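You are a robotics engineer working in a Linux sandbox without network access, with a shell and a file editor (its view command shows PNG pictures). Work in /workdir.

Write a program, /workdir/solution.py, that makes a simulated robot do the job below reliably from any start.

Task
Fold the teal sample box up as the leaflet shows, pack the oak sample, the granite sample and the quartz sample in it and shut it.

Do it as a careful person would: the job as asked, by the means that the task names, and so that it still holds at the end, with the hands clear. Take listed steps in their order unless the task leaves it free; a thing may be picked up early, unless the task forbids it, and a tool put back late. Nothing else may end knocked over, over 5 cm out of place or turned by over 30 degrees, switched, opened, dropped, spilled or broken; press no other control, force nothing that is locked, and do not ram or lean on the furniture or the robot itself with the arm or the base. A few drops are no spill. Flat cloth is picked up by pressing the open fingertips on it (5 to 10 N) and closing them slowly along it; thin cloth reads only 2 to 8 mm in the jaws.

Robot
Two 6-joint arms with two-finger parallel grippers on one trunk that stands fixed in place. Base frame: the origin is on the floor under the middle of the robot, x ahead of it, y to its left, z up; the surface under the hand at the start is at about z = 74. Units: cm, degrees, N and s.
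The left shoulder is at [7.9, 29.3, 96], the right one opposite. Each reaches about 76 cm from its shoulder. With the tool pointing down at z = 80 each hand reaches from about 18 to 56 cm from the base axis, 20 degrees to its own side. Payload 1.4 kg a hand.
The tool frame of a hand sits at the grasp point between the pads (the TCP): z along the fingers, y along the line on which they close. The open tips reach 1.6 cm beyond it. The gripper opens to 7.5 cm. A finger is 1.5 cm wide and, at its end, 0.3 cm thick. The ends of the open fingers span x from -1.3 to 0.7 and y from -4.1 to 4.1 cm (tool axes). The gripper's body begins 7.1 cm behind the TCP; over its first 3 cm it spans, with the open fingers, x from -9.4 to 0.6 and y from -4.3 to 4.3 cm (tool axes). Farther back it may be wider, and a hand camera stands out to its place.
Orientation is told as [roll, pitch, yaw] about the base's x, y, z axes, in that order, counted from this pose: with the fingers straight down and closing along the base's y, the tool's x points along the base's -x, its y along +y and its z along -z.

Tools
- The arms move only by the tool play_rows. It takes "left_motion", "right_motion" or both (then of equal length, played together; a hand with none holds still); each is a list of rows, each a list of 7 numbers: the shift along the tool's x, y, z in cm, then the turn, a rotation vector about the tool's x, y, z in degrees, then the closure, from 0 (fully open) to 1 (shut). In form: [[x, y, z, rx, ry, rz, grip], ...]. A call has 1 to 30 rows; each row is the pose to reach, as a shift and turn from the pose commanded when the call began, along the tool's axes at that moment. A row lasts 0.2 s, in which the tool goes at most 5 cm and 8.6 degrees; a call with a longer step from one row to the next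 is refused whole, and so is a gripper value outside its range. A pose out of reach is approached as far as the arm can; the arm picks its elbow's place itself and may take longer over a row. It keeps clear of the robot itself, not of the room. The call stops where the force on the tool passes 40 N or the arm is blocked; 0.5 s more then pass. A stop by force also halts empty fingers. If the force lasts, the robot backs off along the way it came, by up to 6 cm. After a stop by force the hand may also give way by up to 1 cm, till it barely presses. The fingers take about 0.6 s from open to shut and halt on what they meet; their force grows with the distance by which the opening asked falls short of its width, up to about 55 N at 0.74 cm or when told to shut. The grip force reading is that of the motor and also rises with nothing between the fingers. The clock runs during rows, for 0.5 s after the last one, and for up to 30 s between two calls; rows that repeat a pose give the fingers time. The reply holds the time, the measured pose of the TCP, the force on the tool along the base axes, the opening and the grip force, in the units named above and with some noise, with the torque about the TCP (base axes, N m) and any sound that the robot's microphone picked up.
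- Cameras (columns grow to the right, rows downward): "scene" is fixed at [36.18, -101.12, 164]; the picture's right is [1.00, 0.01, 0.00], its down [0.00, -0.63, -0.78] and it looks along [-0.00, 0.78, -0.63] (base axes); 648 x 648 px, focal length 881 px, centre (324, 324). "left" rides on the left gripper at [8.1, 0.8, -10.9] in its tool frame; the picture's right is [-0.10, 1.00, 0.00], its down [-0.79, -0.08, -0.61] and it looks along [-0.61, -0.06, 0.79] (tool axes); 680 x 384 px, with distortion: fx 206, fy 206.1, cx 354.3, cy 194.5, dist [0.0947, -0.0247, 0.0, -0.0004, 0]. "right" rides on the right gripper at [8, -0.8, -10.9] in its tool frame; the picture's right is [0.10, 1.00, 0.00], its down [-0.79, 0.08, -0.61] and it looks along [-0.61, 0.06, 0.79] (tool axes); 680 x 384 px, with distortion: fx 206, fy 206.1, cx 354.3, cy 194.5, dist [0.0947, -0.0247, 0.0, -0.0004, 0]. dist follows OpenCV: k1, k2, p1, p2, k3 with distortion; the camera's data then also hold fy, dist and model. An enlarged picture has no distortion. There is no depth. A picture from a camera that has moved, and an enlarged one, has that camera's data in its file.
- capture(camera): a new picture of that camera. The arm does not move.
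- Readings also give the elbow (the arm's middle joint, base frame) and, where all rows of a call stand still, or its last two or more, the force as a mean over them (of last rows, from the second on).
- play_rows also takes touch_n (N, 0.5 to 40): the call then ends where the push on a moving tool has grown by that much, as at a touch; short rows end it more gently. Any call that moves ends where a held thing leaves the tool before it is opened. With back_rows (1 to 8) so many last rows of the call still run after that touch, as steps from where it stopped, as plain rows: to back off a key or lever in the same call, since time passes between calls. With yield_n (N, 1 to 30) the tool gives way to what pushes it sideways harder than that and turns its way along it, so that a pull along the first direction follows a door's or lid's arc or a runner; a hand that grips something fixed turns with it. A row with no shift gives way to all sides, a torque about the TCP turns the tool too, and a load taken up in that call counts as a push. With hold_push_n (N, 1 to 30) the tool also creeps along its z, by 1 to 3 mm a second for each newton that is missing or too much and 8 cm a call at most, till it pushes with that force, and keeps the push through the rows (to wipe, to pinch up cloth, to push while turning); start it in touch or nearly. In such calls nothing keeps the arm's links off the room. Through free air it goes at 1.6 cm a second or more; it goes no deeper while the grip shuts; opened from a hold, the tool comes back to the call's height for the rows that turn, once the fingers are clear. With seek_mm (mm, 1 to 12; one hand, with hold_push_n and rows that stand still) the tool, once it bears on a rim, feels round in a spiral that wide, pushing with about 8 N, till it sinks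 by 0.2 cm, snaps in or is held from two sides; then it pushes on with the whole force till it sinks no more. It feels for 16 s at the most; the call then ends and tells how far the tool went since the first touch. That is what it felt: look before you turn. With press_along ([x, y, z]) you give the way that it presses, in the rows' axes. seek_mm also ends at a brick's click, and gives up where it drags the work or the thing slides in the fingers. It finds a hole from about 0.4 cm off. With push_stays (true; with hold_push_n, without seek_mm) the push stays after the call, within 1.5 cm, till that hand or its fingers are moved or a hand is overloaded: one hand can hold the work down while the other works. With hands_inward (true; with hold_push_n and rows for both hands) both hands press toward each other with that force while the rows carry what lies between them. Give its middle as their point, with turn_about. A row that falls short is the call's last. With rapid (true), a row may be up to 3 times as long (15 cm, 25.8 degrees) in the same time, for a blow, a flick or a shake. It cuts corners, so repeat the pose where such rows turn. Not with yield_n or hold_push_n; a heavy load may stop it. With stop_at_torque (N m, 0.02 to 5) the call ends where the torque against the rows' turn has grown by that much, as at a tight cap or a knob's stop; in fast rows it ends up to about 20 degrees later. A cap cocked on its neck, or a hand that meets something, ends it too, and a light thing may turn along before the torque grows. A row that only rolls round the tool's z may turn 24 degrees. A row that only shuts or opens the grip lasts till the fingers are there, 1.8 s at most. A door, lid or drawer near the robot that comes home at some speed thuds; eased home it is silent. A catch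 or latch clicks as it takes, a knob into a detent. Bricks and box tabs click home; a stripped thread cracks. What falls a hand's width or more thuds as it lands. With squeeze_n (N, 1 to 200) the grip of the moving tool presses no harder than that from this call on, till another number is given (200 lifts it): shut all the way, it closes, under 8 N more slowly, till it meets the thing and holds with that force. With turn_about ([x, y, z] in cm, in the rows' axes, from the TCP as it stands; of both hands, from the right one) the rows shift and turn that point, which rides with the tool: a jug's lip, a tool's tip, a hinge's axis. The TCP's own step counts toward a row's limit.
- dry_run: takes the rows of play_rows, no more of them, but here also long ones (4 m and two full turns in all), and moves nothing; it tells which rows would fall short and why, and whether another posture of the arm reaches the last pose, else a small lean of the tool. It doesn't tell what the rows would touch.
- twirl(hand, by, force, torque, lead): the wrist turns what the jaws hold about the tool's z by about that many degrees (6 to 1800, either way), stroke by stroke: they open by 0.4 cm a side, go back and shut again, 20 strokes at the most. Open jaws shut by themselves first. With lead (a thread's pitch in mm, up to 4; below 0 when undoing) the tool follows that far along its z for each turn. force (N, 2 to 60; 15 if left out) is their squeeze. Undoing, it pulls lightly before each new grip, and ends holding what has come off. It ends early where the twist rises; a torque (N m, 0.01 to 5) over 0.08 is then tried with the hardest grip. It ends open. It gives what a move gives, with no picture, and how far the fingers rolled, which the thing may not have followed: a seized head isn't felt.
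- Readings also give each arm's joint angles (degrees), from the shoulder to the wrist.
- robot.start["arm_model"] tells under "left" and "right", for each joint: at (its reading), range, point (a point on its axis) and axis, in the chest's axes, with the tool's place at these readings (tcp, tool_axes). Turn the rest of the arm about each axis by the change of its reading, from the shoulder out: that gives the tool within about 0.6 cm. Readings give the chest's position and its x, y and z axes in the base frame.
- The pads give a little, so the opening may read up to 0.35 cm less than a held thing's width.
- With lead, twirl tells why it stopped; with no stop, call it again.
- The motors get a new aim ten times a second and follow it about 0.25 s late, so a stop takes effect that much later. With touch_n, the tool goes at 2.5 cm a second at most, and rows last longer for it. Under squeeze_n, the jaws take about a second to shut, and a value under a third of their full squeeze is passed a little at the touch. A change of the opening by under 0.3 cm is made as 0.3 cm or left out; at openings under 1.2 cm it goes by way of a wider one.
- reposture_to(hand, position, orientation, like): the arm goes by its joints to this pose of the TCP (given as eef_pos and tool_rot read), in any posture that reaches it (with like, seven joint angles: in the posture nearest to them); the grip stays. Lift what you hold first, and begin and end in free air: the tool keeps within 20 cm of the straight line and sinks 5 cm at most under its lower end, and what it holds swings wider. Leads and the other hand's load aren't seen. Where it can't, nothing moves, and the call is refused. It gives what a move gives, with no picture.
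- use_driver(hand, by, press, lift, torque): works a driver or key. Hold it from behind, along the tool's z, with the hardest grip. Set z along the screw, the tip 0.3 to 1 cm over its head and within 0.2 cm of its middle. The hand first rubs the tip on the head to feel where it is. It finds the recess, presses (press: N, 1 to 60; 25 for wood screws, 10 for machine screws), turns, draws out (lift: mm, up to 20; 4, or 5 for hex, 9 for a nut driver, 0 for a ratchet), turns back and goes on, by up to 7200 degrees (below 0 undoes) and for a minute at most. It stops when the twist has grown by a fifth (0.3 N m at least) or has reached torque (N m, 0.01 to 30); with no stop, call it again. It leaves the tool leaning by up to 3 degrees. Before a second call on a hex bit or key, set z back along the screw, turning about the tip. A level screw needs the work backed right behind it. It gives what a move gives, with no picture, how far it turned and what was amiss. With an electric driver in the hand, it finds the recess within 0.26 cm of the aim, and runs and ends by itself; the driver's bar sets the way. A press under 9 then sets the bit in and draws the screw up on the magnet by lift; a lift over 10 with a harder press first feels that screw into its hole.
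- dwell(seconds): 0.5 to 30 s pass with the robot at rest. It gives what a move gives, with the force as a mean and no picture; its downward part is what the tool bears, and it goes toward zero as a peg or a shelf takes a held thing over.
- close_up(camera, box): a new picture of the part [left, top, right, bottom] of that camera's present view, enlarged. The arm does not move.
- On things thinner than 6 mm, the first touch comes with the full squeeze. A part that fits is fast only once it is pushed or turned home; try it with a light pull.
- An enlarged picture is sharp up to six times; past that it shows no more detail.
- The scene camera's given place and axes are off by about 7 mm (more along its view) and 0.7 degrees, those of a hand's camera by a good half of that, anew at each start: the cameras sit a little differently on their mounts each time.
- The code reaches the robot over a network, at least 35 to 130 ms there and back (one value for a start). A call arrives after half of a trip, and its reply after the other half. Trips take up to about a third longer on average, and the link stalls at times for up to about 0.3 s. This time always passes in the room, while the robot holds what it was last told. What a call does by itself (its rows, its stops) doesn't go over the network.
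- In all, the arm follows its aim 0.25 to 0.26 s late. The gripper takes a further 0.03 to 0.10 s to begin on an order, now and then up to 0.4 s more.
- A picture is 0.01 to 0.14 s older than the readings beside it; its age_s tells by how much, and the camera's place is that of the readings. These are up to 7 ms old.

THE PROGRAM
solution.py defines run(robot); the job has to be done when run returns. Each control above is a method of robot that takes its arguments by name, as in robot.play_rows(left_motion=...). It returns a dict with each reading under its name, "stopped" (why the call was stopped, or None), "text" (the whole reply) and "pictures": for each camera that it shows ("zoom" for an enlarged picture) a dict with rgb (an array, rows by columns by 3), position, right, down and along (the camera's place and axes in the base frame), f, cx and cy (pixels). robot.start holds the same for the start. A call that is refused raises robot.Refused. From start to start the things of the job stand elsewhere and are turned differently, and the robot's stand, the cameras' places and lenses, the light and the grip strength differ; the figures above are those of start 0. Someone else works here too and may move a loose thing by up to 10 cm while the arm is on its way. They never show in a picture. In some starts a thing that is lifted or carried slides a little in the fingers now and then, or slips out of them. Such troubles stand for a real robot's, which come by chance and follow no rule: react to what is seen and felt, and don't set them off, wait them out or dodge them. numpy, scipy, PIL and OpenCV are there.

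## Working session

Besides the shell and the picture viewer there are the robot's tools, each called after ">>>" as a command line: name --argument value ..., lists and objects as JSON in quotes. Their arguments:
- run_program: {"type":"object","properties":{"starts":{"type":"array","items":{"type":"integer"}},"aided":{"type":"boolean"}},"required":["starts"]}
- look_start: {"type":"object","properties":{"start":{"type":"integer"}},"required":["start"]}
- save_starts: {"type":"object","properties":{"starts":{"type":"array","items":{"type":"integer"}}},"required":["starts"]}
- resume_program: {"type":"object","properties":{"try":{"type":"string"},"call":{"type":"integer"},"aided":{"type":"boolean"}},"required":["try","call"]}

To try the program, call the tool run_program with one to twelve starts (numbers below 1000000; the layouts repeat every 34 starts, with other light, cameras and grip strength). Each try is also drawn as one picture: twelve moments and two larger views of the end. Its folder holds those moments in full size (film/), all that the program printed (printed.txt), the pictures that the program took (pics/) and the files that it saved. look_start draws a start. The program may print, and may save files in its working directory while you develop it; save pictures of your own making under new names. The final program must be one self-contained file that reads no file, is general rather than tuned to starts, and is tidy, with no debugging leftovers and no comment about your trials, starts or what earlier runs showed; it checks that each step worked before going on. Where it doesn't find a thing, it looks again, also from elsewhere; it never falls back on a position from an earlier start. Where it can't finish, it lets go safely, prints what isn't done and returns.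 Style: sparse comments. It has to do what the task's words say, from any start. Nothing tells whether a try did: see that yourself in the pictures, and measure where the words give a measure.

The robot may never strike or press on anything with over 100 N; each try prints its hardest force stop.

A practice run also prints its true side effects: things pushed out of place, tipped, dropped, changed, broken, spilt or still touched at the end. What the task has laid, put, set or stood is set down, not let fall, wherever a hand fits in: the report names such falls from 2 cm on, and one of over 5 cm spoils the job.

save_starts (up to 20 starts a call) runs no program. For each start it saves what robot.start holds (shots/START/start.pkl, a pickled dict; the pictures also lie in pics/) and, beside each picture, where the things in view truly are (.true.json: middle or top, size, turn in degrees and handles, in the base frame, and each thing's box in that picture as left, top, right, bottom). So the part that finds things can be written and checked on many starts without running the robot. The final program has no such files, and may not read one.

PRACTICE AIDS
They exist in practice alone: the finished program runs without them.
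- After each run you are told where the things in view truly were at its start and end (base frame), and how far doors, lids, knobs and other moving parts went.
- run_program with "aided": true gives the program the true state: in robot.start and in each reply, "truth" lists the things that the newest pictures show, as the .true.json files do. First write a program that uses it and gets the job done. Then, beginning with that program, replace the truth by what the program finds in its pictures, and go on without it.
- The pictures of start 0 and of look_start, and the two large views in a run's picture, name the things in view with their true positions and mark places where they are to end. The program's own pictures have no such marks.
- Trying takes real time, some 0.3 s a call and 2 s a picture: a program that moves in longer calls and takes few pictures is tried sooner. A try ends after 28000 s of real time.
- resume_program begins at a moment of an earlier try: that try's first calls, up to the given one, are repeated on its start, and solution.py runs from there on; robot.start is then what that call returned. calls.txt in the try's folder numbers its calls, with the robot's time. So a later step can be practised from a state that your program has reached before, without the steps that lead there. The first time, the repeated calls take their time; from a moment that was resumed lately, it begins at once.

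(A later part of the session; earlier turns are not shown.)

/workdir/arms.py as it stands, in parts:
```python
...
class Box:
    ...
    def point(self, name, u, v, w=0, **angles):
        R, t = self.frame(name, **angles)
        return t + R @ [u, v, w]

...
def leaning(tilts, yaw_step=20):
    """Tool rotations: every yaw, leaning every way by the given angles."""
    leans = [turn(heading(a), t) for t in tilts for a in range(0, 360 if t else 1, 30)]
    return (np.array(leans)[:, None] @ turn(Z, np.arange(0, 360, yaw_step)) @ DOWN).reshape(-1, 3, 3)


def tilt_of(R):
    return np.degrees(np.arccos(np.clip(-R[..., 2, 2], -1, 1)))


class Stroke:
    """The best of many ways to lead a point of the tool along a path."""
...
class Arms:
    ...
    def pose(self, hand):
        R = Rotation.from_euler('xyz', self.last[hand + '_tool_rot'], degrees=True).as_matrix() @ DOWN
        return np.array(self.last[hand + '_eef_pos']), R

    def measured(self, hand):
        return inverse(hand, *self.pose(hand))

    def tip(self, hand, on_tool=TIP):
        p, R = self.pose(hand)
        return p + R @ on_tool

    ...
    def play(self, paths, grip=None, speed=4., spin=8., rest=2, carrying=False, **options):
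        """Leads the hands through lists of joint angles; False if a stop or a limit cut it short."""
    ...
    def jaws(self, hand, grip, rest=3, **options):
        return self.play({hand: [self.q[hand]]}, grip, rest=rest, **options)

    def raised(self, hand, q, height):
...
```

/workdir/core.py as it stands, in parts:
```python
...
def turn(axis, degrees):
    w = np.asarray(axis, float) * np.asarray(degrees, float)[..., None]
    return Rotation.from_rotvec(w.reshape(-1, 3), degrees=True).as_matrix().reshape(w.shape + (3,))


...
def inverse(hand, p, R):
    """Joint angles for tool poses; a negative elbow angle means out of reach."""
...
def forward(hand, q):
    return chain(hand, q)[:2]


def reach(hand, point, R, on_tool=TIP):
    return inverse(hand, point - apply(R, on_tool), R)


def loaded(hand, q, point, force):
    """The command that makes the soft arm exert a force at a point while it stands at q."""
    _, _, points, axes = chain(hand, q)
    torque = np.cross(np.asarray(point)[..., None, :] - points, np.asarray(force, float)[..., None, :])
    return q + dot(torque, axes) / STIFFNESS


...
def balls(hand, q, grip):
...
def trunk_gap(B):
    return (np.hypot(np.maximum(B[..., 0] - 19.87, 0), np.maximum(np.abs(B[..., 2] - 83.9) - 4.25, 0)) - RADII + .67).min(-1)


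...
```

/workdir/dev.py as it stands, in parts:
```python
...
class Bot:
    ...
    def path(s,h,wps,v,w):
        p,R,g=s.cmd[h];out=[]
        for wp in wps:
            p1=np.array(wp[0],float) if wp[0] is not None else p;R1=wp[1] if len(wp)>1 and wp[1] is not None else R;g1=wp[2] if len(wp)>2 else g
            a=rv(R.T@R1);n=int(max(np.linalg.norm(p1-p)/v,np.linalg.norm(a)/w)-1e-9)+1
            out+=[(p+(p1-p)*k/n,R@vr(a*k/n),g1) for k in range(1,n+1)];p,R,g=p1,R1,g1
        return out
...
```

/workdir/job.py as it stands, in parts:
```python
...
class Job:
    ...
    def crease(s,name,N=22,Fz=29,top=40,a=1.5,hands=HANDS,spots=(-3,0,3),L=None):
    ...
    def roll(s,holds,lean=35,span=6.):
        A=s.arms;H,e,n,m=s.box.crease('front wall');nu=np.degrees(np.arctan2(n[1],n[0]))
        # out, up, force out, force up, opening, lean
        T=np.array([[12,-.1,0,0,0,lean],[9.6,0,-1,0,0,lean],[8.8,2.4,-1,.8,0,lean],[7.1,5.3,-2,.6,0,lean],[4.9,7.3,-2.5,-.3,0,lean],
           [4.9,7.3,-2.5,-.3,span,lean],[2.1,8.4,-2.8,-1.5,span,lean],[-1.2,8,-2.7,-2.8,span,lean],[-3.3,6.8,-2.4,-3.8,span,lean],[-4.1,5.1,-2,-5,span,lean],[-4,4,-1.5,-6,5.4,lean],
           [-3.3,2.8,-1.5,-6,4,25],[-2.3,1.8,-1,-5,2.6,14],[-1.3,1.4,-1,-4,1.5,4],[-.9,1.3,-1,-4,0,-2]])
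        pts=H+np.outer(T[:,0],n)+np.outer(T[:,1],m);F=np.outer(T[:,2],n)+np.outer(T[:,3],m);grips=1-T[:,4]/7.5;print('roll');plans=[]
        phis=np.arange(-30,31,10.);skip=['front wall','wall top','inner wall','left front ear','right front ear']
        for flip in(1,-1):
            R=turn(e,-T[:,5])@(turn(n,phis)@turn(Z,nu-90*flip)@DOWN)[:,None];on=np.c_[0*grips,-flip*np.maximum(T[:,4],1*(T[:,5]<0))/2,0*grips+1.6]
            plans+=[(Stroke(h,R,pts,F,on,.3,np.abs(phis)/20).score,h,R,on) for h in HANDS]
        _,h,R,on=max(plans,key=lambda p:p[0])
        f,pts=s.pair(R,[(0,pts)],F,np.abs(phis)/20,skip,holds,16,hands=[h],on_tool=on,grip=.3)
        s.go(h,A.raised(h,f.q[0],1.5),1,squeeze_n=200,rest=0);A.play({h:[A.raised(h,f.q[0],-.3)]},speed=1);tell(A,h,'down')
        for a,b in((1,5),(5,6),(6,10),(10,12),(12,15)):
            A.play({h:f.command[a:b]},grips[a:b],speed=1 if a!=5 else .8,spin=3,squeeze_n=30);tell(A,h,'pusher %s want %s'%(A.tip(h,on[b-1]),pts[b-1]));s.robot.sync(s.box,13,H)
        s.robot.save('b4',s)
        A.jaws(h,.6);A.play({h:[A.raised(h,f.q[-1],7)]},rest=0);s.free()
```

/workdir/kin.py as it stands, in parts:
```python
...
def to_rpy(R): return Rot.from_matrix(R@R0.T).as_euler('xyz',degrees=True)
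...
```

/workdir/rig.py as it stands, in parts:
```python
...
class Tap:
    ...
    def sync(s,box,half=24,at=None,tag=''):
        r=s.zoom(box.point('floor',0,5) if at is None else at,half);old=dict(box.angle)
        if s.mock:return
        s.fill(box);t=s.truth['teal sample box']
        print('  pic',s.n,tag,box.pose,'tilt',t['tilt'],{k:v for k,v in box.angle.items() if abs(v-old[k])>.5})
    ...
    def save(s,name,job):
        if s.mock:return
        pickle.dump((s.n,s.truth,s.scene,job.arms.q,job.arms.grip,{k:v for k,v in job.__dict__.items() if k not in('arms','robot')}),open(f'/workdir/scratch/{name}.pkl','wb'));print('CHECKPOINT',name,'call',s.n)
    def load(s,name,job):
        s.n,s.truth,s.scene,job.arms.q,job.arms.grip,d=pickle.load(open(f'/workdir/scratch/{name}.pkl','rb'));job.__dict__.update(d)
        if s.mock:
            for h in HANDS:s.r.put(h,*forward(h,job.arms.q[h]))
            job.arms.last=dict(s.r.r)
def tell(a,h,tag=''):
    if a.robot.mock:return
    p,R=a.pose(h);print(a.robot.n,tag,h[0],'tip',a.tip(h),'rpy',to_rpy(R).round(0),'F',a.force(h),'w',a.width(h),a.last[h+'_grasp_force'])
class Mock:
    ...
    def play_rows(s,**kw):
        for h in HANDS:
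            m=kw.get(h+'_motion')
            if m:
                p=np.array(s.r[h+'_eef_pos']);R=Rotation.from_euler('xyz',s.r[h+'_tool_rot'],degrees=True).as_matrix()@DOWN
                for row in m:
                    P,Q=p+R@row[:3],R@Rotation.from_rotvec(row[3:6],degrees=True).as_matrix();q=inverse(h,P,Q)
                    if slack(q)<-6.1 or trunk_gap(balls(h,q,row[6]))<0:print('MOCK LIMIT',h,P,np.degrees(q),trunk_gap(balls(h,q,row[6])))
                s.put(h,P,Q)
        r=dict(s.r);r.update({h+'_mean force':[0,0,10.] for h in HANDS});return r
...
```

>>> resume_program --try "036_start2" --call 140 --aided true

```text
start 2: the program ran to its end; ended at 332 s after 14 calls; force stops 0; side effects: sample box is still touched; sample box inner is still touched; picture: runs/037_start2/film.png
truly, at the start (base frame, cm): teal sample box middle [38.0, 2.9, 74.1], turned 4.0 degrees; oak sample middle [39.7, 46.0, 75.0], turned 92.0 degrees; teal sample box inside top [37.9, 3.1, 74.3], turned 4.0 degrees; granite sample middle [36.8, -26.3, 75.0], turned 143.0 degrees; quartz sample middle [57.8, -21.0, 75.0], turned -96.0 degrees; teal sample box left front ear middle [26.6, -8.6, 74.1], turned to -0.0 degrees (shut 90.0, open 0.0); teal sample box left back ear middle [25.2, 12.6, 74.1], turned to 0.0 degrees (shut 90.0, open 0.0); teal sample box back wall middle [37.2, 13.5, 74.1], turned to -0.0 degrees (shut 90.0, open 0.0); teal sample box inner wall middle [39.1, -13.2, 74.1], turned to -0.0 degrees (shut 90.0, open 0.0); teal sample box wall top middle [38.9, -10.4, 74.1], turned to -0.0 degrees (shut 90.0, open 0.0); teal sample box front wall middle [38.7, -7.7, 74.1], turned to -0.0 degrees (shut 90.0, open 0.0); teal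 sample box left side middle [25.9, 2.1, 74.1], turned to 0.0 degrees (shut 90.0, open 0.0); teal sample box left lid wing middle [25.4, 23.2, 74.1], turned to 0.0 degrees (shut 90.0, open 0.0); teal sample box lid middle [36.5, 23.6, 74.1], turned to 0.0 degrees (shut 90.0, open 0.0); teal sample box right back ear middle [49.3, 14.3, 74.1], turned to 0.0 degrees (shut 90.0, open 0.0); teal sample box right lid wing middle [47.6, 24.7, 74.1], turned to 0.0 degrees (shut 90.0, open 0.0)
truly, at the end (base frame, cm): teal sample box middle [40.1, 2.7, 74.1], turned 3.0 degrees; oak sample middle [39.7, 46.0, 75.0], turned 92.0 degrees; teal sample box inside top [40.1, 2.8, 74.3], turned 3.0 degrees; granite sample middle [36.8, -26.3, 75.0], turned 143.0 degrees; quartz sample middle [57.8, -21.0, 75.0], turned -96.0 degrees; teal sample box inner wall middle [40.4, -3.7, 78.0], turned to 93.5 degrees (shut 90.0, open 0.0); teal sample box front wall middle [40.5, -5.7, 76.6], turned to 85.0 degrees (shut 90.0, open 0.0); teal sample box wall top middle [40.5, -5.7, 79.3], turned to 42.4 degrees (shut 90.0, open 0.0); teal sample box back wall middle [39.5, 13.3, 74.1], turned to -0.0 degrees (shut 90.0, open 0.0); teal sample box left front ear middle [33.7, -5.6, 76.7], turned to 89.1 degrees (shut 90.0, open 0.0); teal sample box left back ear middle [28.2, 12.1, 76.5], turned to -34.6 degrees (shut 90.0, open 0.0); teal sample box left side middle [30.3, 2.1, 76.6], turned to 87.9 degrees (shut 90.0, open 0.0); teal sample box right back ear middle [50.3, 13.6, 76.6], turned to -22.5 degrees (shut 90.0, open 0.0); teal sample box right side middle [49.8, 3.2, 76.6], turned to 87.9 degrees (shut 90.0, open 0.0); teal sample box lid middle [38.9, 23.4, 74.1], turned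 to -0.0 degrees (shut 90.0, open 0.0); teal sample box left lid wing middle [27.8, 23.1, 74.2], turned to 0.0 degrees (shut 90.0, open 0.0)
truly, parts that move: teal sample box left front ear turns from 90 (shut) to 0 (open) degrees: -0 at the start, -0 to 90 on the way, 89.1 at the end; teal sample box left back ear turns from 90 (shut) to 0 (open) degrees: 0 at the start, -34.6 to 0 on the way, -34.6 at the end; teal sample box back wall turns from 90 (shut) to 0 (open) degrees: -0 at the start, -0 to -0 on the way, -0 at the end; teal sample box inner wall turns from 90 (shut) to 0 (open) degrees: -0 at the start, -0 to 124.6 on the way, 93.5 at the end; teal sample box wall top turns from 90 (shut) to 0 (open) degrees: -0 at the start, -0 to 60.3 on the way, 42.4 at the end; teal sample box front wall turns from 90 (shut) to 0 (open) degrees: -0 at the start, -0 to 90.6 on the way, 85 at the end; teal sample box left side turns from 90 (shut) to 0 (open) degrees: 0 at the start, 0 to 87.9 on the way, 87.9 at the end; teal sample box left lid wing turns from 90 (shut) to 0 (open) degrees: 0 at the start, 0 to 0 on the way, 0 at the end
141  r tip [40.3 -5.5 77. ] rpy [-2.  0.  3.] F [-0.2 -1.9  8.7] w 0.96 14.3
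142  r tip [40.3 -5.5 76.9] rpy [-2.  0.  3.] F [-1.3 -2.7 10.8] w 0.93 11.9
  pic 143  [40.   2.7  3. ] tilt 0 {'wall top': 55.7, 'inner wall': 121.2}
144  r tip [40.3 -5.5 76.9] rpy [-2.  0.  3.] F [-1.7 -3.4 13.8] w 0.9 11.1
  pic 145  [40.   2.7  3. ] tilt 0 {'wall top': 57.7, 'inner wall': 120.4}
146  r tip [40.3 -5.5 76.7] rpy [-2.  0.  3.] F [-1.4 -3.3 16. ] w 0.9 9.6
  pic 147  [40.   2.7  3. ] tilt 0 {'wall top': 59.5, 'inner wall': 119.6}
148  r tip [40.3 -5.5 76.1] rpy [-3.  0.  4.] F [-1.6 -3.4 16.4] w 0.9 10.7
  pic 149  [40.   2.7  3. ] tilt 0 {'wall top': 60.3}
150  r tip [40.3 -5.5 76. ] rpy [-2.  0.  3.] F [-3.3 -3.8 17.8] w 0.81 55.1
  pic 151  [40.   2.7  3. ] tilt 0 {}
CHECKPOINT b6 call 151
  pic 154  [40.1  2.7  3. ] tilt 0 {'left front ear': 89.1, 'front wall': 85.1, 'wall top': 42.4, 'inner wall': 93.5}
```

```bash
cd /workdir
cat > solution.py <<'E'
import sys;sys.path.insert(0,'/workdir')
from job import *
def run(robot):
    robot=Tap(robot);j=Job(robot);robot.load('b6',j);b=j.box;A=j.arms
    h,g='right','left';H,e,n,m=b.crease('front wall')
    R=leaning([10,20,30,40],20);av=(balls(h,A.measured(h),.9),balls(h,A.q[h],.9));pl=[]
    for u in(-7.5,-6,6,7.5):
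        P=b.point('floor',u,-7.8,5.3)
        f=Stroke(g,R,[P,P+Z*2],[[0,0,-34],[0,0,0]],cost=tilt_of(R)/40+np.abs(R[:,:,0]@e)+2*np.abs(R[:,:,2]@n),avoid=av);pl.append((f.score,f,P));print(u,f.score,f.margin,to_rpy(f.R[0]))
    _,f,P=max(pl,key=lambda p:p[0])
    A.play({g:[A.raised(g,A.measured(g),9),f.q[1]]},rest=2);tell(A,g,'want %s'%P)
    A.jaws(h,1,4,squeeze_n=9);tell(A,h)
    for F in(6,14,22,28,34):
        A.play({g:[loaded(g,f.q[0],P,-Z*F)]},speed=.5);tell(A,g);robot.sync(b,11,H)
    robot.save('b7',j)
    A.play({g:[f.q[1]]});robot.sync(b,11,H)
    A.play({h:[A.measured(h)]});A.jaws(h,.2);robot.sync(b,13,H)
E
python rig.py 2
```

```text
-7.5 -6.268788598573183 -0.591953965074741 [ 29.6  -5.  -81.3]
-6 -7.276999233429296 -0.65060053254626 [ 32.7  24.4 -92.7]
6 -9.547209082669157 -1.023859445580852 [-28.3  29.5  72.4]
7.5 -10.147532270505934 -1.3651474227623028 [  28.3   29.5 -132.4]
mock done 0 s
```

```bash
cd /workdir; sed -i 's/leaning(\[10,20,30,40\],20)/leaning([20,30,40,50],20)/; s/for u in(-7.5,-6,6,7.5)/for u in(-8.6,-7.5,8.6)/' solution.py; python rig.py 2
```

```text
-8.6 -6.0905374380918325 -0.16008339176939623 [-29.6   5.   38.7]
-7.5 -6.268788598573183 -0.591953965074741 [ 29.6  -5.  -81.3]
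8.6 -9.01367690956398 -1.039530903583207 [  37.5   35.9 -127.5]
MOCK LIMIT left [29.6 -2.1 77.8] [-45.3  29.1 110.5  19.2   5.1 -86.3] -0.007494260069796144
MOCK LIMIT left [29.4 -1.8 77.5] [-45.3  29.4 110.7  19.7   4.8 -86.2] -0.07999999999999996
MOCK LIMIT left [29.2 -1.5 77.2] [-45.3  29.6 110.8  20.2   4.6 -86.1] -0.07999999999999996
MOCK LIMIT left [29.  -1.2 76.9] [-45.3  29.8 111.   20.7   4.3 -86.1] -0.07999999999999996
MOCK LIMIT left [28.7 -0.8 76.6] [-45.3  30.  111.1  21.2   4.1 -86. ] -0.07999999999999996
MOCK LIMIT left [28.5 -0.5 76.3] [-45.3  30.2 111.3  21.7   3.8 -85.9] -0.07999999999999996
MOCK LIMIT left [28.3 -0.2 76.1] [-45.3  30.4 111.4  22.2   3.6 -85.8] -0.07999999999999996
MOCK LIMIT left [28.1  0.1 75.8] [-45.3  30.6 111.6  22.7   3.4 -85.7] -0.07999999999999996
MOCK LIMIT left [27.8  0.5 75.6] [-45.3  30.9 111.8  23.1   3.1 -85.6] -0.07999999999999996
MOCK LIMIT left [27.6  0.8 75.3] [-45.3  31.1 111.9  23.6   2.9 -85.5] -0.07999999999999996
MOCK LIMIT left [27.4  1.1 75.1] [-45.3  31.3 112.1  24.1   2.6 -85.4] -0.07999999999999996
MOCK LIMIT left [27.4  1.1 75.1] [-45.3  31.3 112.1  24.1   2.6 -85.4] -0.07999999999999996
MOCK LIMIT left [27.4  1.1 75.1] [-45.3  31.3 112.1  24.1   2.6 -85.4] -0.07999999999999996
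MOCK LIMIT left [27.2  1.4 74.8] [-45.3  31.5 112.2  24.6   2.4 -85.3] -0.07999999999999996
MOCK LIMIT left [26.9  1.8 74.6] [-45.3  31.7 112.4  25.1   2.1 -85.2] -0.07999999999999996
MOCK LIMIT left [26.7  2.1 74.3] [-45.3  31.9 112.5  25.6   1.9 -85.2] -0.07999999999999996
MOCK LIMIT left [26.4  2.5 74.1] [-45.3  32.2 112.7  26.1   1.7 -85.1] -0.07999999999999996
MOCK LIMIT left [26.2  2.8 73.9] [-45.3  32.4 112.8  26.6   1.4 -85. ] -0.07999999999999996
MOCK LIMIT left [26.   3.1 73.7] [-45.3  32.6 113.   27.1   1.2 -84.9] -0.07999999999999996
MOCK LIMIT left [25.7  3.5 73.5] [-45.3  32.8 113.1  27.6   0.9 -84.8] -0.07999999999999996
MOCK LIMIT left [25.5  3.8 73.3] [-45.3  33.  113.3  28.1   0.7 -84.7] -0.07999999999999996
MOCK LIMIT left [25.2  4.2 73.1] [-45.3  33.2 113.4  28.6   0.4 -84.6] -0.07999999999999996
MOCK LIMIT left [25.   4.5 72.9] [-45.3  33.5 113.6  29.1   0.2 -84.5] -0.07999999999999996
MOCK LIMIT left [24.7  4.9 72.7] [-45.3  33.7 113.7  29.6  -0.  -84.4] -0.07999999999999996
MOCK LIMIT left [24.7  4.9 72.7] [-45.3  33.7 113.7  29.6  -0.  -84.4] -0.07999999999999996
MOCK LIMIT left [24.7  4.9 72.7] [-45.3  33.7 113.7  29.6  -0.  -84.4] -0.07999999999999996
MOCK LIMIT left [24.5  5.2 72.6] [-45.3  33.9 113.9  30.1  -0.3 -84.3] -0.07999999999999996
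MOCK LIMIT left [24.2  5.6 72.4] [-45.3  34.1 114.1  30.6  -0.5 -84.2] -0.07999999999999996
MOCK LIMIT left [24.   6.  72.2] [-45.3  34.3 114.2  31.2  -0.8 -84.2] -0.07999999999999996
MOCK LIMIT left [23.7  6.3 72.1] [-45.3  34.6 114.4  31.7  -1.  -84.1] -0.07999999999999996
MOCK LIMIT left [23.5  6.7 71.9] [-45.3  34.8 114.5  32.2  -1.3 -84. ] -0.07999999999999996
MOCK LIMIT left [23.2  7.1 71.8] [-45.3  35.  114.7  32.7  -1.5 -83.9] -0.07999999999999996
MOCK LIMIT left [22.9  7.4 71.7] [-45.3  35.2 114.8  33.2  -1.8 -83.8] -0.07999999999999996
MOCK LIMIT left [22.7  7.8 71.5] [-45.3  35.4 115.   33.7  -2.  -83.7] -0.07999999999999996
MOCK LIMIT left [22.7  7.8 71.5] [-45.3  35.4 115.   33.7  -2.  -83.7] -0.07999999999999996
MOCK LIMIT left [22.7  7.8 71.5] [-45.3  35.4 115.   33.7  -2.  -83.7] -0.07999999999999996
MOCK LIMIT left [22.4  8.2 71.4] [-45.3  35.7 115.2  34.2  -2.3 -83.6] -0.07999999999999996
MOCK LIMIT left [22.2  8.5 71.3] [-45.3  35.9 115.3  34.7  -2.5 -83.5] -0.07999999999999996
MOCK LIMIT left [21.9  8.9 71.2] [-45.3  36.1 115.5  35.3  -2.8 -83.4] -0.07999999999999996
MOCK LIMIT left [21.6  9.3 71.1] [-45.3  36.3 115.6  35.8  -3.  -83.3] -0.07999999999999996
MOCK LIMIT left [21.4  9.6 71. ] [-45.3  36.6 115.8  36.3  -3.3 -83.2] -0.07999999999999996
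MOCK LIMIT left [21.1 10.  70.9] [-45.3  36.8 115.9  36.8  -3.5 -83.1] -0.07999999999999996
MOCK LIMIT left [20.9 10.4 70.9] [-45.3  37.  116.1  37.3  -3.8 -83. ] -0.07999999999999996
MOCK LIMIT left [20.6 10.8 70.8] [-45.3  37.2 116.3  37.8  -4.  -82.9] -0.07999999999999996
MOCK LIMIT left [20.6 10.8 70.8] [-45.3  37.2 116.3  37.8  -4.  -82.9] -0.07999999999999996
MOCK LIMIT left [20.6 10.8 70.8] [-45.3  37.2 116.3  37.8  -4.  -82.9] -0.07999999999999996
MOCK LIMIT left [22.6  7.9 71.8] [-45.3  35.  114.9  34.7  -2.2 -83.6] -0.07999999999999996
MOCK LIMIT left [24.6  5.1 73.2] [-45.3  32.8 113.5  31.5  -0.3 -84.3] -0.07999999999999996
MOCK LIMIT left [26.5  2.4 75. ] [-45.3  30.6 112.1  28.4   1.6 -85.1] -0.07999999999999996
MOCK LIMIT left [28.3 -0.2 77.3] [-45.3  28.4 110.7  25.2   3.5 -85.8] -0.07999999999999996
mock done 0 s
```

```bash
cd /workdir; python - <<'E'
s=open('rig.py').read()
s=s.replace("""<0:print('MOCK LIMIT',h,P,np.degrees(q),trunk_gap(balls(h,q,row[6])))""","""<0:print('MOCK LIMIT',h,P,np.degrees(q),trunk_gap(balls(h,q,row[6])));break""")
open('rig.py','w').write(s)
s=open('job.py').read()
a=s.index("           [-3.3,2.8,-1.5,-6,4,25]");b=s.index("        pts=H+np.outer(T[:,0],n)")
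s=s[:a]+"           [-3.2,3,-1,-8,3.8,20],[-2.5,2.4,-.5,-10,2.6,5],[-2.2,2.2,0,-10,2.3,0],[-.9,2,0,-6,0,0]])\n"+s[b:]
s=s.replace("on=np.c_[0*grips,-flip*np.maximum(T[:,4],1*(T[:,5]<0))/2,0*grips+1.6]","on=np.c_[0*grips,-flip*np.maximum(T[:,4],1*(T[:,5]<1))/2,0*grips+1.6]")
s=s.replace("((1,5),(5,6),(6,10),(10,12),(12,15))","((1,6),(6,8),(8,10),(10,12),(12,14),(14,15))").replace("speed=1 if a!=5 else .8,spin=3,squeeze_n=30)","speed=1,spin=3,rest=2+5*(b==15),squeeze_n=200)")
s=s.replace("s.robot.save('b4',s)\n        A.jaws(h,.6)","s.robot.save('c4',s)\n        A.play({h:[A.measured(h)]});A.jaws(h,.1)")
open('job.py','w').write(s)
E
cat > solution.py <<'E'
import sys;sys.path.insert(0,'/workdir')
from job import *
def run(robot):
    robot=Tap(robot);j=Job(robot);robot.load('b3',j);b=j.box
    fl=lambda us,vs:[b.point('floor',u,v,.15) for u in us for v in vs]
    j.crease('wall top',top=55,a=1.9,L=5.48,spots=(-1,1),N=18,Fz=25)
    robot.save('c3b',j)
    j.roll(fl((-4,0,4),(6,11)))
E
python rig.py 2
```

```text
crease wall top right flip -1 phi 15.0 margin 2.1
roll
 pair right [ 41.1 -17.5  74.1] [35. -0.  3.] margin 2.3 holder [39.7  8.6 74.3] [-0.  0. 60.] 2.9
mock done 1 s
```

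>>> resume_program --try "033_start2" --call 112 --aided true

```text
start 2: the program ran to its end; ended at 326 s after 35 calls; force stops 0; side effects: none; picture: runs/038_start2/film.png
truly, at the start (base frame, cm): teal sample box middle [38.0, 2.9, 74.1], turned 4.0 degrees; oak sample middle [39.7, 46.0, 75.0], turned 92.0 degrees; teal sample box inside top [37.9, 3.1, 74.3], turned 4.0 degrees; granite sample middle [36.8, -26.3, 75.0], turned 143.0 degrees; quartz sample middle [57.8, -21.0, 75.0], turned -96.0 degrees; teal sample box left front ear middle [26.6, -8.6, 74.1], turned to -0.0 degrees (shut 90.0, open 0.0); teal sample box left back ear middle [25.2, 12.6, 74.1], turned to 0.0 degrees (shut 90.0, open 0.0); teal sample box back wall middle [37.2, 13.5, 74.1], turned to -0.0 degrees (shut 90.0, open 0.0); teal sample box inner wall middle [39.1, -13.2, 74.1], turned to -0.0 degrees (shut 90.0, open 0.0); teal sample box wall top middle [38.9, -10.4, 74.1], turned to -0.0 degrees (shut 90.0, open 0.0); teal sample box front wall middle [38.7, -7.7, 74.1], turned to -0.0 degrees (shut 90.0, open 0.0); teal sample box left side middle [25.9, 2.1, 74.1], turned to 0.0 degrees (shut 90.0, open 0.0); teal sample box left lid wing middle [25.4, 23.2, 74.1], turned to 0.0 degrees (shut 90.0, open 0.0); teal sample box lid middle [36.5, 23.6, 74.1], turned to 0.0 degrees (shut 90.0, open 0.0); teal sample box right back ear middle [49.3, 14.3, 74.1], turned to 0.0 degrees (shut 90.0, open 0.0); teal sample box right lid wing middle [47.6, 24.7, 74.1], turned to 0.0 degrees (shut 90.0, open 0.0)
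truly, at the end (base frame, cm): teal sample box middle [40.0, 2.5, 74.2], turned 3.0 degrees; oak sample middle [39.7, 46.0, 75.0], turned 92.0 degrees; teal sample box inside top [40.0, 2.6, 74.3], turned 3.0 degrees; granite sample middle [36.8, -26.3, 75.0], turned 143.0 degrees; quartz sample middle [57.8, -21.0, 75.0], turned -96.0 degrees; teal sample box lid flap middle [38.7, 32.8, 74.1], turned to 0.0 degrees (shut 90.0, open 0.0); teal sample box left lid wing middle [28.0, 23.0, 74.2], turned to 0.0 degrees (shut 90.0, open 0.0); teal sample box lid middle [39.1, 23.2, 74.2], turned to -0.0 degrees (shut 90.0, open 0.0); teal sample box left back ear middle [28.2, 12.0, 76.5], turned to -34.7 degrees (shut 90.0, open 0.0); teal sample box right lid wing middle [50.2, 24.0, 74.2], turned to 0.0 degrees (shut 90.0, open 0.0); teal sample box back wall middle [39.6, 13.1, 74.2], turned to 0.0 degrees (shut 90.0, open 0.0); teal sample box wall top middle [40.5, -8.8, 78.3], turned to 27.2 degrees (shut 90.0, open 0.0); teal sample box inner wall middle [40.4, -6.8, 79.9], turned to 70.3 degrees (shut 90.0, open 0.0); teal sample box right back ear middle [50.3, 13.3, 76.5], turned to -21.8 degrees (shut 90.0, open 0.0); teal sample box left front ear middle [33.5, -5.9, 76.8], turned to 84.5 degrees (shut 90.0, open 0.0); teal sample box front wall middle [40.5, -7.2, 76.1], turned to 51.4 degrees (shut 90.0, open 0.0)
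truly, parts that move: teal sample box left front ear turns from 90 (shut) to 0 (open) degrees: -0 at the start, -46.1 to 160.2 on the way, 84.5 at the end; teal sample box left back ear turns from 90 (shut) to 0 (open) degrees: 0 at the start, -46.1 to 0 on the way, -34.7 at the end; teal sample box back wall turns from 90 (shut) to 0 (open) degrees: -0 at the start, -0 to 1 on the way, 0 at the end; teal sample box inner wall turns from 90 (shut) to 0 (open) degrees: -0 at the start, -0 to 123.4 on the way, 70.3 at the end; teal sample box wall top turns from 90 (shut) to 0 (open) degrees: -0 at the start, -0 to 56.5 on the way, 27.2 at the end; teal sample box front wall turns from 90 (shut) to 0 (open) degrees: -0 at the start, -1.6 to 91.2 on the way, 51.4 at the end; teal sample box left side turns from 90 (shut) to 0 (open) degrees: 0 at the start, 0 to 152.4 on the way, 86.5 at the end; teal sample box left lid wing turns from 90 (shut) to 0 (open) degrees: 0 at the start, 0 to 0 on the way, 0 at the end
 [ 38.8 -13.8  73.9] rpy [ -0. -12.   3.] F [-2.  -1.1 26.6] w 7.47 0.0
117 clamp r tip [ 38.8 -13.7  73.8] rpy [ -0. -12.   3.] F [-1.7 -0.8 26.7] w 6.42 15.7
118 rolled r tip [ 39.1 -12.   76.6] rpy [-48.  -8.  13.] F [ 0.3  0.  28. ] w 5.49 15.4
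  pic 119  [40.   2.3  3. ] tilt 0 {'wall top': 5.8, 'inner wall': 59.1}
  pic 124  [40.   2.5  3. ] tilt 0 {'right back ear': -21.9, 'wall top': 2.7, 'inner wall': 28.1}
CHECKPOINT c3b call 124
roll
 pair right [ 41.1 -17.6  74.1] [35.  0.  3.] margin 2.3 holder [39.7  8.5 74.3] [-0.  0. 60.] 2.9
126 hold l tip [39.1  9.6 74. ] rpy [ 2. -1. 60.] F [-0.1  1.5 17.1] w 0.0 38.0
128 down r tip [ 41.3 -18.   73.9] rpy [34. -0.  3.] F [-0.3  0.1  0.5] w 0.0 40.4
129 pusher [ 40.8 -10.2  81.6] want [ 40.7 -10.5  81.5] r tip [ 40.9 -12.6  79.9] rpy [34. -0.  3.] F [-0.3 -1.1 -0.4] w 5.95 0.0
  pic 130  [40.   2.5  3. ] tilt 1 {'left side': 83.4, 'right side': 80.7, 'front wall': 38.6, 'wall top': 8.9, 'inner wall': 42.0, 'back wall': 0.9}
131 pusher [40.3 -4.6 81.8] want [40.4 -4.4 82.2] r tip [40.5 -7.  80.1] rpy [35. -1.  3.] F [-0.8 -1.9  1.4] w 5.95 0.0
  pic 132  [40.   2.5  3. ] tilt 0 {'left side': 82.8, 'left front ear': 86.8, 'right front ear': 86.2, 'front wall': 74.5, 'wall top': 11.4, 'inner wall': 49.2, 'back wall': 0.0}
133 pusher [40.2 -1.8 79.3] want [40.2 -1.5 79.2] r tip [40.3 -4.3 77.6] rpy [35. -0.  3.] F [ 0.4 -2.2  4.7] w 5.98 0.6
  pic 134  [40.   2.5  3. ] tilt 0 {'left front ear': 96.9, 'right front ear': 95.0, 'front wall': 91.2, 'wall top': 16.4, 'inner wall': 72.6}
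135 pusher [40.2 -2.6 77.2] want [40.3 -2.4 77.2] r tip [40.3 -4.4 76.6] rpy [21.  0.  3.] F [-1.1 -2.1  9. ] w 3.84 6.2
  pic 136  [40.   2.5  3. ] tilt 0 {'right side': 82.5, 'left front ear': 89.6, 'right front ear': 89.5, 'front wall': 89.3, 'inner wall': 107.3}
137 pusher [40.2 -3.9 76.5] want [40.3 -3.4 76.4] r tip [40.3 -5.1 76.5] rpy [-0.  1.  3.] F [-0.8 -1.7 11. ] w 2.45 10.3
  pic 138  [40.   2.5  3. ] tilt 0 {'left side': 85.6, 'right side': 85.6, 'wall top': 33.5, 'inner wall': 114.9}
139 pusher [40.3 -5.3 76.3] want [40.4 -4.7 76.2] r tip [40.3 -5.8 76.3] rpy [-1.  0.  3.] F [ 0.7 -0.2  7. ] w 0.84 40.4
  pic 140  [40.   2.5  3. ] tilt 0 {'left side': 87.5, 'right side': 87.5, 'front wall': 90.6, 'wall top': 55.2, 'inner wall': 123.2}
CHECKPOINT c4 call 140
  pic 147  [40.   2.5  3. ] tilt 0 {'left side': 86.5, 'left front ear': 84.5, 'right front ear': 85.2, 'front wall': 51.4, 'wall top': 27.2, 'inner wall': 70.3}
```

```bash
cd /workdir
cat > scratch/t.py <<'E'
import sys;sys.path.insert(0,'/workdir')
from job import *
b=Box(40,2.5,3);H,e,n,m=b.crease('front wall');nu=np.degrees(np.arctan2(n[1],n[0]))
R=leaning([0,10,20,30],15);R=R[np.abs(R[:,:,0]@e)<.6];res=[]
for h in HANDS:
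  for u in(-5,-3,0,3,5):
    for flip in(1,-1):
      for phi in(-30,-15,0,15,30):
        R0=turn(n,phi)@turn(Z,nu-90*flip)@DOWN;P=b.point('floor',u,-7.8,2)
        f=Stroke(h,R0[None],[P],[0,0,-8],grip=.88)
        if f.margin<.5:continue
        for v in(-8,-6,6,8):
            Q=b.point('floor',v,-7.8,5.3);o=Stroke(OTHER[h],R,[Q],[0,0,-30],cost=tilt_of(R)/30+2*np.abs(R[:,:,2]@n),avoid=f.swept)
            res.append((f.score+o.score-abs(phi)/40-abs(u)/8,h,u,flip,phi,round(f.margin,1),v,to_rpy(o.R[0]).round(0),round(o.margin,1),forward(OTHER[h],o.command[0])[0]-forward(OTHER[h],o.q[0])[0]))
res.sort(key=lambda r:-r[0])
for r in res[:12]:print('%.1f'%r[0],*r[1:])
E
python scratch/t.py
```

```text
2.9 left -3 -1 30 2.6 8 [  0.   0. -75.] 2.3 [ -5.7  -5.2 -10. ]
2.5 left -5 -1 30 1.9 6 [  0.   0. -75.] 2.6 [-5.6 -5.2 -9.3]
2.5 left -5 -1 30 1.9 8 [  0.   0. -75.] 3.3 [ -5.7  -5.2 -10. ]
2.5 left -3 -1 30 2.6 6 [-10.   3. -75.] 2.0 [ -2.1  -4.1 -10.2]
2.1 left 0 -1 30 5.2 8 [ -3.  10. -75.] 1.5 [ -4.8  -5.9 -10.7]
2.1 right -3 -1 30 1.8 6 [ 3. 10. 75.] 2.1 [ -5.    7.5 -12.2]
2.0 right -3 -1 30 1.8 8 [-3. 10. 75.] 2.6 [ -6.9   8.3 -12.6]
2.0 right 0 -1 0 6.1 -8 [-16.  26.  56.] 2.0 [ -7.1  11.8 -10.4]
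2.0 right -5 -1 15 2.1 8 [-3. 10. 75.] 1.7 [ -6.9   8.3 -12.6]
1.8 left 0 -1 30 5.2 6 [-17.  10. -92.] 1.6 [ -1.8  -5.1 -11. ]
1.8 right -5 -1 15 2.1 6 [ 5. 19. 76.] 2.4 [ -4.6   8.1 -13.1]
1.7 left -5 -1 15 2.3 6 [ -5.  19. -76.] 2.3 [ -3.9  -6.4 -11. ]
```

```bash
cd /workdir; cat > solution.py <<'E'
import sys;sys.path.insert(0,'/workdir')
from job import *
def run(robot):
    robot=Tap(robot);j=Job(robot);robot.load('c4',j);b=j.box;A=j.arms
    h,g='right','left';H,e,n,m=b.crease('front wall')
    R=leaning([0,10,20,30],15);R=R[np.abs(R[:,:,0]@e)<.6];av=(balls(h,A.measured(h),.9),balls(h,A.q[h],.9));pl=[]
    for u in(-8,8):
        P=b.point('floor',u,-7.9,5.5)
        f=Stroke(g,R,[P,P+Z*2],[[0,0,-30],[0,0,0]],cost=tilt_of(R)/40+2*np.abs(R[:,:,2]@n),avoid=av);pl.append((f.score,f,P));print(u,f.score,f.margin,to_rpy(f.R[0]))
    _,f,P=max(pl,key=lambda p:p[0])
    A.play({g:[A.raised(g,A.measured(g),9),f.q[1]]},rest=2);tell(A,g,'want %s'%P)
    P=P+(P+Z*2-A.tip(g))*[1,1,0];q=reach(g,P,f.R[0])
    A.jaws(h,1,4,squeeze_n=12);tell(A,h)
    for F in(6,14,22,28,34):
        A.play({g:[loaded(g,q,P,-Z*F)]},speed=.7);tell(A,g);robot.sync(b,11,H)
    robot.save('c5',j)
    A.play({g:[f.q[1]]});robot.sync(b,11,H)
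    A.play({h:[A.measured(h)]});A.jaws(h,.2);robot.sync(b,13,H)
E
python rig.py 2
```

```text
-8 -3.014626618941242 0.4335007289533328 [-16.1  25.7  56.3]
8 -14.57798614706848 -2.626075422841263 [-5.2 19.8 58.2]
mock done 0 s
```

>>> resume_program --try "038_start2" --call 140 --aided true

```text
start 2: the program ran to its end; ended at 338 s after 17 calls; force stops 0; side effects: sample box roll is still touched; picture: runs/039_start2/film.png
truly, at the start (base frame, cm): teal sample box middle [38.0, 2.9, 74.1], turned 4.0 degrees; oak sample middle [39.7, 46.0, 75.0], turned 92.0 degrees; teal sample box inside top [37.9, 3.1, 74.3], turned 4.0 degrees; granite sample middle [36.8, -26.3, 75.0], turned 143.0 degrees; quartz sample middle [57.8, -21.0, 75.0], turned -96.0 degrees; teal sample box left front ear middle [26.6, -8.6, 74.1], turned to -0.0 degrees (shut 90.0, open 0.0); teal sample box left back ear middle [25.2, 12.6, 74.1], turned to 0.0 degrees (shut 90.0, open 0.0); teal sample box back wall middle [37.2, 13.5, 74.1], turned to -0.0 degrees (shut 90.0, open 0.0); teal sample box inner wall middle [39.1, -13.2, 74.1], turned to -0.0 degrees (shut 90.0, open 0.0); teal sample box wall top middle [38.9, -10.4, 74.1], turned to -0.0 degrees (shut 90.0, open 0.0); teal sample box front wall middle [38.7, -7.7, 74.1], turned to -0.0 degrees (shut 90.0, open 0.0); teal sample box left side middle [25.9, 2.1, 74.1], turned to 0.0 degrees (shut 90.0, open 0.0); teal sample box left lid wing middle [25.4, 23.2, 74.1], turned to 0.0 degrees (shut 90.0, open 0.0); teal sample box lid middle [36.5, 23.6, 74.1], turned to 0.0 degrees (shut 90.0, open 0.0); teal sample box right back ear middle [49.3, 14.3, 74.1], turned to 0.0 degrees (shut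 90.0, open 0.0); teal sample box right lid wing middle [47.6, 24.7, 74.1], turned to 0.0 degrees (shut 90.0, open 0.0)
truly, at the end (base frame, cm): teal sample box middle [39.8, 2.6, 74.2], turned 3.0 degrees; oak sample middle [39.7, 46.0, 75.0], turned 92.0 degrees; teal sample box inside top [39.8, 2.8, 74.3], turned 3.0 degrees; granite sample middle [36.8, -26.3, 75.0], turned 143.0 degrees; quartz sample middle [57.8, -21.0, 75.0], turned -96.0 degrees; teal sample box inner wall middle [40.3, -6.0, 79.7], turned to 70.9 degrees (shut 90.0, open 0.0); teal sample box front wall middle [40.3, -6.9, 76.2], turned to 56.8 degrees (shut 90.0, open 0.0); teal sample box wall top middle [40.4, -8.2, 78.6], turned to 33.1 degrees (shut 90.0, open 0.0); teal sample box left front ear middle [33.4, -5.8, 76.8], turned to 85.5 degrees (shut 90.0, open 0.0); teal sample box right front ear middle [47.1, -5.1, 76.7], turned to 86.1 degrees (shut 90.0, open 0.0); teal sample box left side middle [30.0, 2.1, 76.6], turned to 86.7 degrees (shut 90.0, open 0.0); teal sample box right side middle [49.5, 3.1, 76.6], turned to 87.5 degrees (shut 90.0, open 0.0); teal sample box left back ear middle [27.9, 12.1, 76.5], turned to -34.7 degrees (shut 90.0, open 0.0); teal sample box back wall middle [39.2, 13.2, 74.1], turned to -0.0 degrees (shut 90.0, open 0.0); teal sample box right back ear middle [50.0, 13.5, 76.6], turned to -21.8 degrees (shut 90.0, open 0.0); teal sample box lid middle [38.7, 23.3, 74.1], turned to 0.0 degrees (shut 90.0, open 0.0)
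truly, parts that move: teal sample box left front ear turns from 90 (shut) to 0 (open) degrees: -0 at the start, -0 to 96.9 on the way, 85.5 at the end; teal sample box left back ear turns from 90 (shut) to 0 (open) degrees: 0 at the start, -34.7 to 0 on the way, -34.7 at the end; teal sample box back wall turns from 90 (shut) to 0 (open) degrees: -0 at the start, -1.2 to 1 on the way, -0 at the end; teal sample box inner wall turns from 90 (shut) to 0 (open) degrees: -0 at the start, -0 to 123.4 on the way, 70.9 at the end; teal sample box wall top turns from 90 (shut) to 0 (open) degrees: -0 at the start, -0 to 59.1 on the way, 33.1 at the end; teal sample box front wall turns from 90 (shut) to 0 (open) degrees: -0 at the start, -1.6 to 91.2 on the way, 56.8 at the end; teal sample box left side turns from 90 (shut) to 0 (open) degrees: 0 at the start, 0 to 87.8 on the way, 86.7 at the end; teal sample box left lid wing turns from 90 (shut) to 0 (open) degrees: 0 at the start, 0 to 0 on the way, 0 at the end
-8 -3.014626618941242 0.4335007289533328 [-16.1  25.7  56.3]
8 -15.345886516777929 -2.67621999814739 [-22.2  20.7  70.9]
141 want [32.4 -5.8 79.7] l tip [32.7 -5.5 81.1] rpy [-15.  25.  57.] F [ 1.1 -0.8 -0.6] w 0.0 38.1
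142  r tip [40.3 -5.9 76.3] rpy [-1.  0.  3.] F [ 0.4 -0.1  7.5] w 0.81 39.8
143  l tip [31.4 -4.1 77.5] rpy [-11.  22.  59.] F [-0.1  0.9  1. ] w 0.0 37.5
  pic 144  [40.   2.5  3. ] tilt 1 {'wall top': 58.2, 'inner wall': 121.2, 'back wall': -1.2}
145  l tip [31.5 -2.7 75.8] rpy [-10.  18.  61.] F [ 2.6 -1.   3.4] w 0.0 38.0
  pic 146  [40.   2.5  3. ] tilt 1 {}
147  l tip [32.  -1.  74.1] rpy [-8. 13. 63.] F [ 5.2 -1.3  6.2] w 0.0 37.7
  pic 148  [40.   2.5  3. ] tilt 0 {'back wall': -0.1}
149  l tip [31.9 -0.4 73.7] rpy [-7. 12. 63.] F [ 5.  -1.5 12.3] w 0.0 38.3
  pic 150  [40.   2.5  3. ] tilt 0 {}
151  l tip [31.8 -0.3 73.6] rpy [-7. 12. 63.] F [ 5.9 -2.1 18.5] w 0.0 37.6
  pic 152  [40.   2.5  3. ] tilt 0 {}
CHECKPOINT c5 call 152
  pic 154  [39.9  2.5  3. ] tilt 0 {'wall top': 59.1, 'inner wall': 120.3, 'back wall': -0.7}
  pic 157  [39.8  2.6  3. ] tilt 0 {'left side': 86.7, 'left front ear': 85.5, 'right front ear': 86.1, 'front wall': 56.8, 'wall top': 33.1, 'inner wall': 70.9, 'back wall': -0.0}
```

```bash
cd /workdir; cat > solution.py <<'E'
import sys;sys.path.insert(0,'/workdir')
from job import *
def run(robot):
    robot=Tap(robot);j=Job(robot);robot.load('c4',j);b=j.box;A=j.arms
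    h,g='right','left';H,e,n,m=b.crease('front wall');O=H+n*.15+m*4.9
    p,R=A.pose(h)
    for a in(8,16,24,32,0):
        T=turn(e,a);q=inverse(h,O+T@(p-O),T@R)
        A.play({h:[loaded(h,q,O,-Z*14)]},speed=1,spin=3,squeeze_n=200);tell(A,h,'roll %d M %s'%(a,A.last[h+'_ft_torque']));robot.sync(b,11,H)
    q=A.measured(h);P=A.tip(h)
    A.play({h:[loaded(h,q,P,-Z*34)]},speed=1,squeeze_n=200);tell(A,h);robot.sync(b,11,H)
    for w in(.45,.6,.7):
        A.jaws(h,1-w/7.5,4);tell(A,h);robot.sync(b,11,H)
    A.play({h:[A.measured(h)]});A.jaws(h,.2);robot.sync(b,13,H)
E
python rig.py 2
```

```text
mock done 0 s
```

>>> resume_program --try "038_start2" --call 140 --aided true

```text
start 2: the program ran to its end; ended at 334 s after 21 calls; force stops 1, the hardest at 41 N; side effects: sample box roll is still touched; picture: runs/040_start2/film.png
truly, at the start (base frame, cm): teal sample box middle [38.0, 2.9, 74.1], turned 4.0 degrees; oak sample middle [39.7, 46.0, 75.0], turned 92.0 degrees; teal sample box inside top [37.9, 3.1, 74.3], turned 4.0 degrees; granite sample middle [36.8, -26.3, 75.0], turned 143.0 degrees; quartz sample middle [57.8, -21.0, 75.0], turned -96.0 degrees; teal sample box left front ear middle [26.6, -8.6, 74.1], turned to -0.0 degrees (shut 90.0, open 0.0); teal sample box left back ear middle [25.2, 12.6, 74.1], turned to 0.0 degrees (shut 90.0, open 0.0); teal sample box back wall middle [37.2, 13.5, 74.1], turned to -0.0 degrees (shut 90.0, open 0.0); teal sample box inner wall middle [39.1, -13.2, 74.1], turned to -0.0 degrees (shut 90.0, open 0.0); teal sample box wall top middle [38.9, -10.4, 74.1], turned to -0.0 degrees (shut 90.0, open 0.0); teal sample box front wall middle [38.7, -7.7, 74.1], turned to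 -0.0 degrees (shut 90.0, open 0.0); teal sample box left side middle [25.9, 2.1, 74.1], turned to 0.0 degrees (shut 90.0, open 0.0); teal sample box left lid wing middle [25.4, 23.2, 74.1], turned to 0.0 degrees (shut 90.0, open 0.0); teal sample box lid middle [36.5, 23.6, 74.1], turned to 0.0 degrees (shut 90.0, open 0.0); teal sample box right back ear middle [49.3, 14.3, 74.1], turned to 0.0 degrees (shut 90.0, open 0.0); teal sample box right lid wing middle [47.6, 24.7, 74.1], turned to 0.0 degrees (shut 90.0, open 0.0)
truly, at the end (base frame, cm): teal sample box middle [39.9, 2.5, 74.2], turned 2.0 degrees; oak sample middle [39.7, 46.0, 75.0], turned 92.0 degrees; teal sample box inside top [39.9, 2.7, 74.3], turned 2.0 degrees; granite sample middle [36.8, -26.3, 75.0], turned 143.0 degrees; quartz sample middle [57.8, -21.0, 75.0], turned -96.0 degrees; teal sample box front wall middle [40.3, -7.0, 76.2], turned to 56.6 degrees (shut 90.0, open 0.0); teal sample box inner wall middle [40.3, -6.1, 79.7], turned to 70.1 degrees (shut 90.0, open 0.0); teal sample box wall top middle [40.3, -8.3, 78.6], turned to 33.3 degrees (shut 90.0, open 0.0); teal sample box back wall middle [39.5, 13.1, 74.1], turned to -0.0 degrees (shut 90.0, open 0.0); teal sample box left front ear middle [33.4, -5.8, 76.8], turned to 85.5 degrees (shut 90.0, open 0.0); teal sample box right front ear middle [47.1, -5.3, 76.7], turned to 86.1 degrees (shut 90.0, open 0.0); teal sample box left back ear middle [28.2, 12.2, 76.5], turned to -34.7 degrees (shut 90.0, open 0.0); teal sample box left side middle [30.2, 2.1, 76.6], turned to 86.7 degrees (shut 90.0, open 0.0); teal sample box right back ear middle [50.3, 13.3, 76.6], turned to -21.8 degrees (shut 90.0, open 0.0); teal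 sample box right side middle [49.7, 2.9, 76.6], turned to 87.6 degrees (shut 90.0, open 0.0); teal sample box lid middle [39.2, 23.2, 74.1], turned to 0.0 degrees (shut 90.0, open 0.0)
truly, parts that move: teal sample box left front ear turns from 90 (shut) to 0 (open) degrees: -0 at the start, -0 to 90 on the way, 85.5 at the end; teal sample box left back ear turns from 90 (shut) to 0 (open) degrees: 0 at the start, -34.7 to 0 on the way, -34.7 at the end; teal sample box back wall turns from 90 (shut) to 0 (open) degrees: -0 at the start, -0 to 0.1 on the way, -0 at the end; teal sample box inner wall turns from 90 (shut) to 0 (open) degrees: -0 at the start, -0 to 123.2 on the way, 70.1 at the end; teal sample box wall top turns from 90 (shut) to 0 (open) degrees: -0 at the start, -0 to 62 on the way, 33.3 at the end; teal sample box front wall turns from 90 (shut) to 0 (open) degrees: -0 at the start, -0 to 90.6 on the way, 56.6 at the end; teal sample box left side turns from 90 (shut) to 0 (open) degrees: 0 at the start, 0 to 88 on the way, 86.7 at the end; teal sample box left lid wing turns from 90 (shut) to 0 (open) degrees: 0 at the start, 0 to 0 on the way, 0 at the end
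141 roll 8 M [0.9, -0.1, 0.03] r tip [40.3 -5.9 76.3] rpy [-6.  1.  2.] F [-2.9 -4.9 13. ] w 0.9 43.7
  pic 142  [40.   2.5  3. ] tilt 0 {'wall top': 59.1, 'inner wall': 120.3}
143 roll 16 M [1.73, -0.23, 0.12] r tip [40.3 -6.  76.4] rpy [-13.   2.   2.] F [-3.8 -8.1 14.3] w 1.18 54.7
  pic 144  [40.   2.5  3. ] tilt 0 {'wall top': 60.6, 'inner wall': 118.9}
  !! 145 ['right hand out of reach, approached as far as the arm can: row 3 (row 3: the arm would meet the other arm; short by 0.4 cm and 3.0 degrees)']
145 roll 24 M [1.91, -0.58, 0.13] r tip [40.3 -6.  76.4] rpy [-15.   3.   2.] F [-4.8 -9.1 14.8] w 1.33 54.9
  pic 146  [40.1  2.5  3. ] tilt 0 {'wall top': 62.0, 'inner wall': 117.6}
  !! 147 ['right hand out of reach, approached as far as the arm can: row 1 (row 1: the arm would meet the other arm; short by 0.9 cm and 2.0 degrees)']
147 roll 32 M [1.68, 0.01, 0.14] r tip [40.3 -6.  76.4] rpy [-15.   3.   2.] F [-3.7 -7.3 14.6] w 1.33 54.9
  pic 148  [40.1  2.5  3. ] tilt 0 {}
149 roll 0 M [0.36, 0.03, 0.08] r tip [40.2 -5.9 75.9] rpy [-4. -0.  2.] F [-1.3 -1.9 29.5] w 0.84 41.0
  pic 150  [40.1  2.5  3. ] tilt 0 {'wall top': 58.9, 'inner wall': 120.5}
  !! 151 ['stopped in row 5 (right hand): the force on the tool passed its limit at 41 N (the readings are from after the stop); the commanded pose is now the measured one']
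151  r tip [40.1 -5.8 76.2] rpy [-4.  1.  2.] F [0.7 0.3 1.2] w 0.84 41.0
  pic 152  [40.   2.5  2. ] tilt 0 {'wall top': 59.5, 'inner wall': 119.9}
153  r tip [40.2 -5.8 76.2] rpy [-4.  1.  2.] F [ 0.7 -0.4  2.9] w 0.84 40.7
  pic 154  [40.   2.5  2. ] tilt 0 {}
155  r tip [40.2 -5.8 76.2] rpy [-4.  1.  2.] F [ 0.6 -0.4  2.9] w 0.84 40.9
  pic 156  [40.   2.5  2. ] tilt 0 {}
157  r tip [40.2 -5.8 76.2] rpy [-4.  1.  2.] F [ 0.6 -0.4  2.8] w 0.84 40.6
  pic 158  [40.   2.5  2. ] tilt 0 {}
  pic 161  [39.9  2.5  2. ] tilt 0 {'left side': 86.7, 'left front ear': 85.5, 'right front ear': 86.1, 'front wall': 56.6, 'wall top': 33.3, 'inner wall': 70.1}
```

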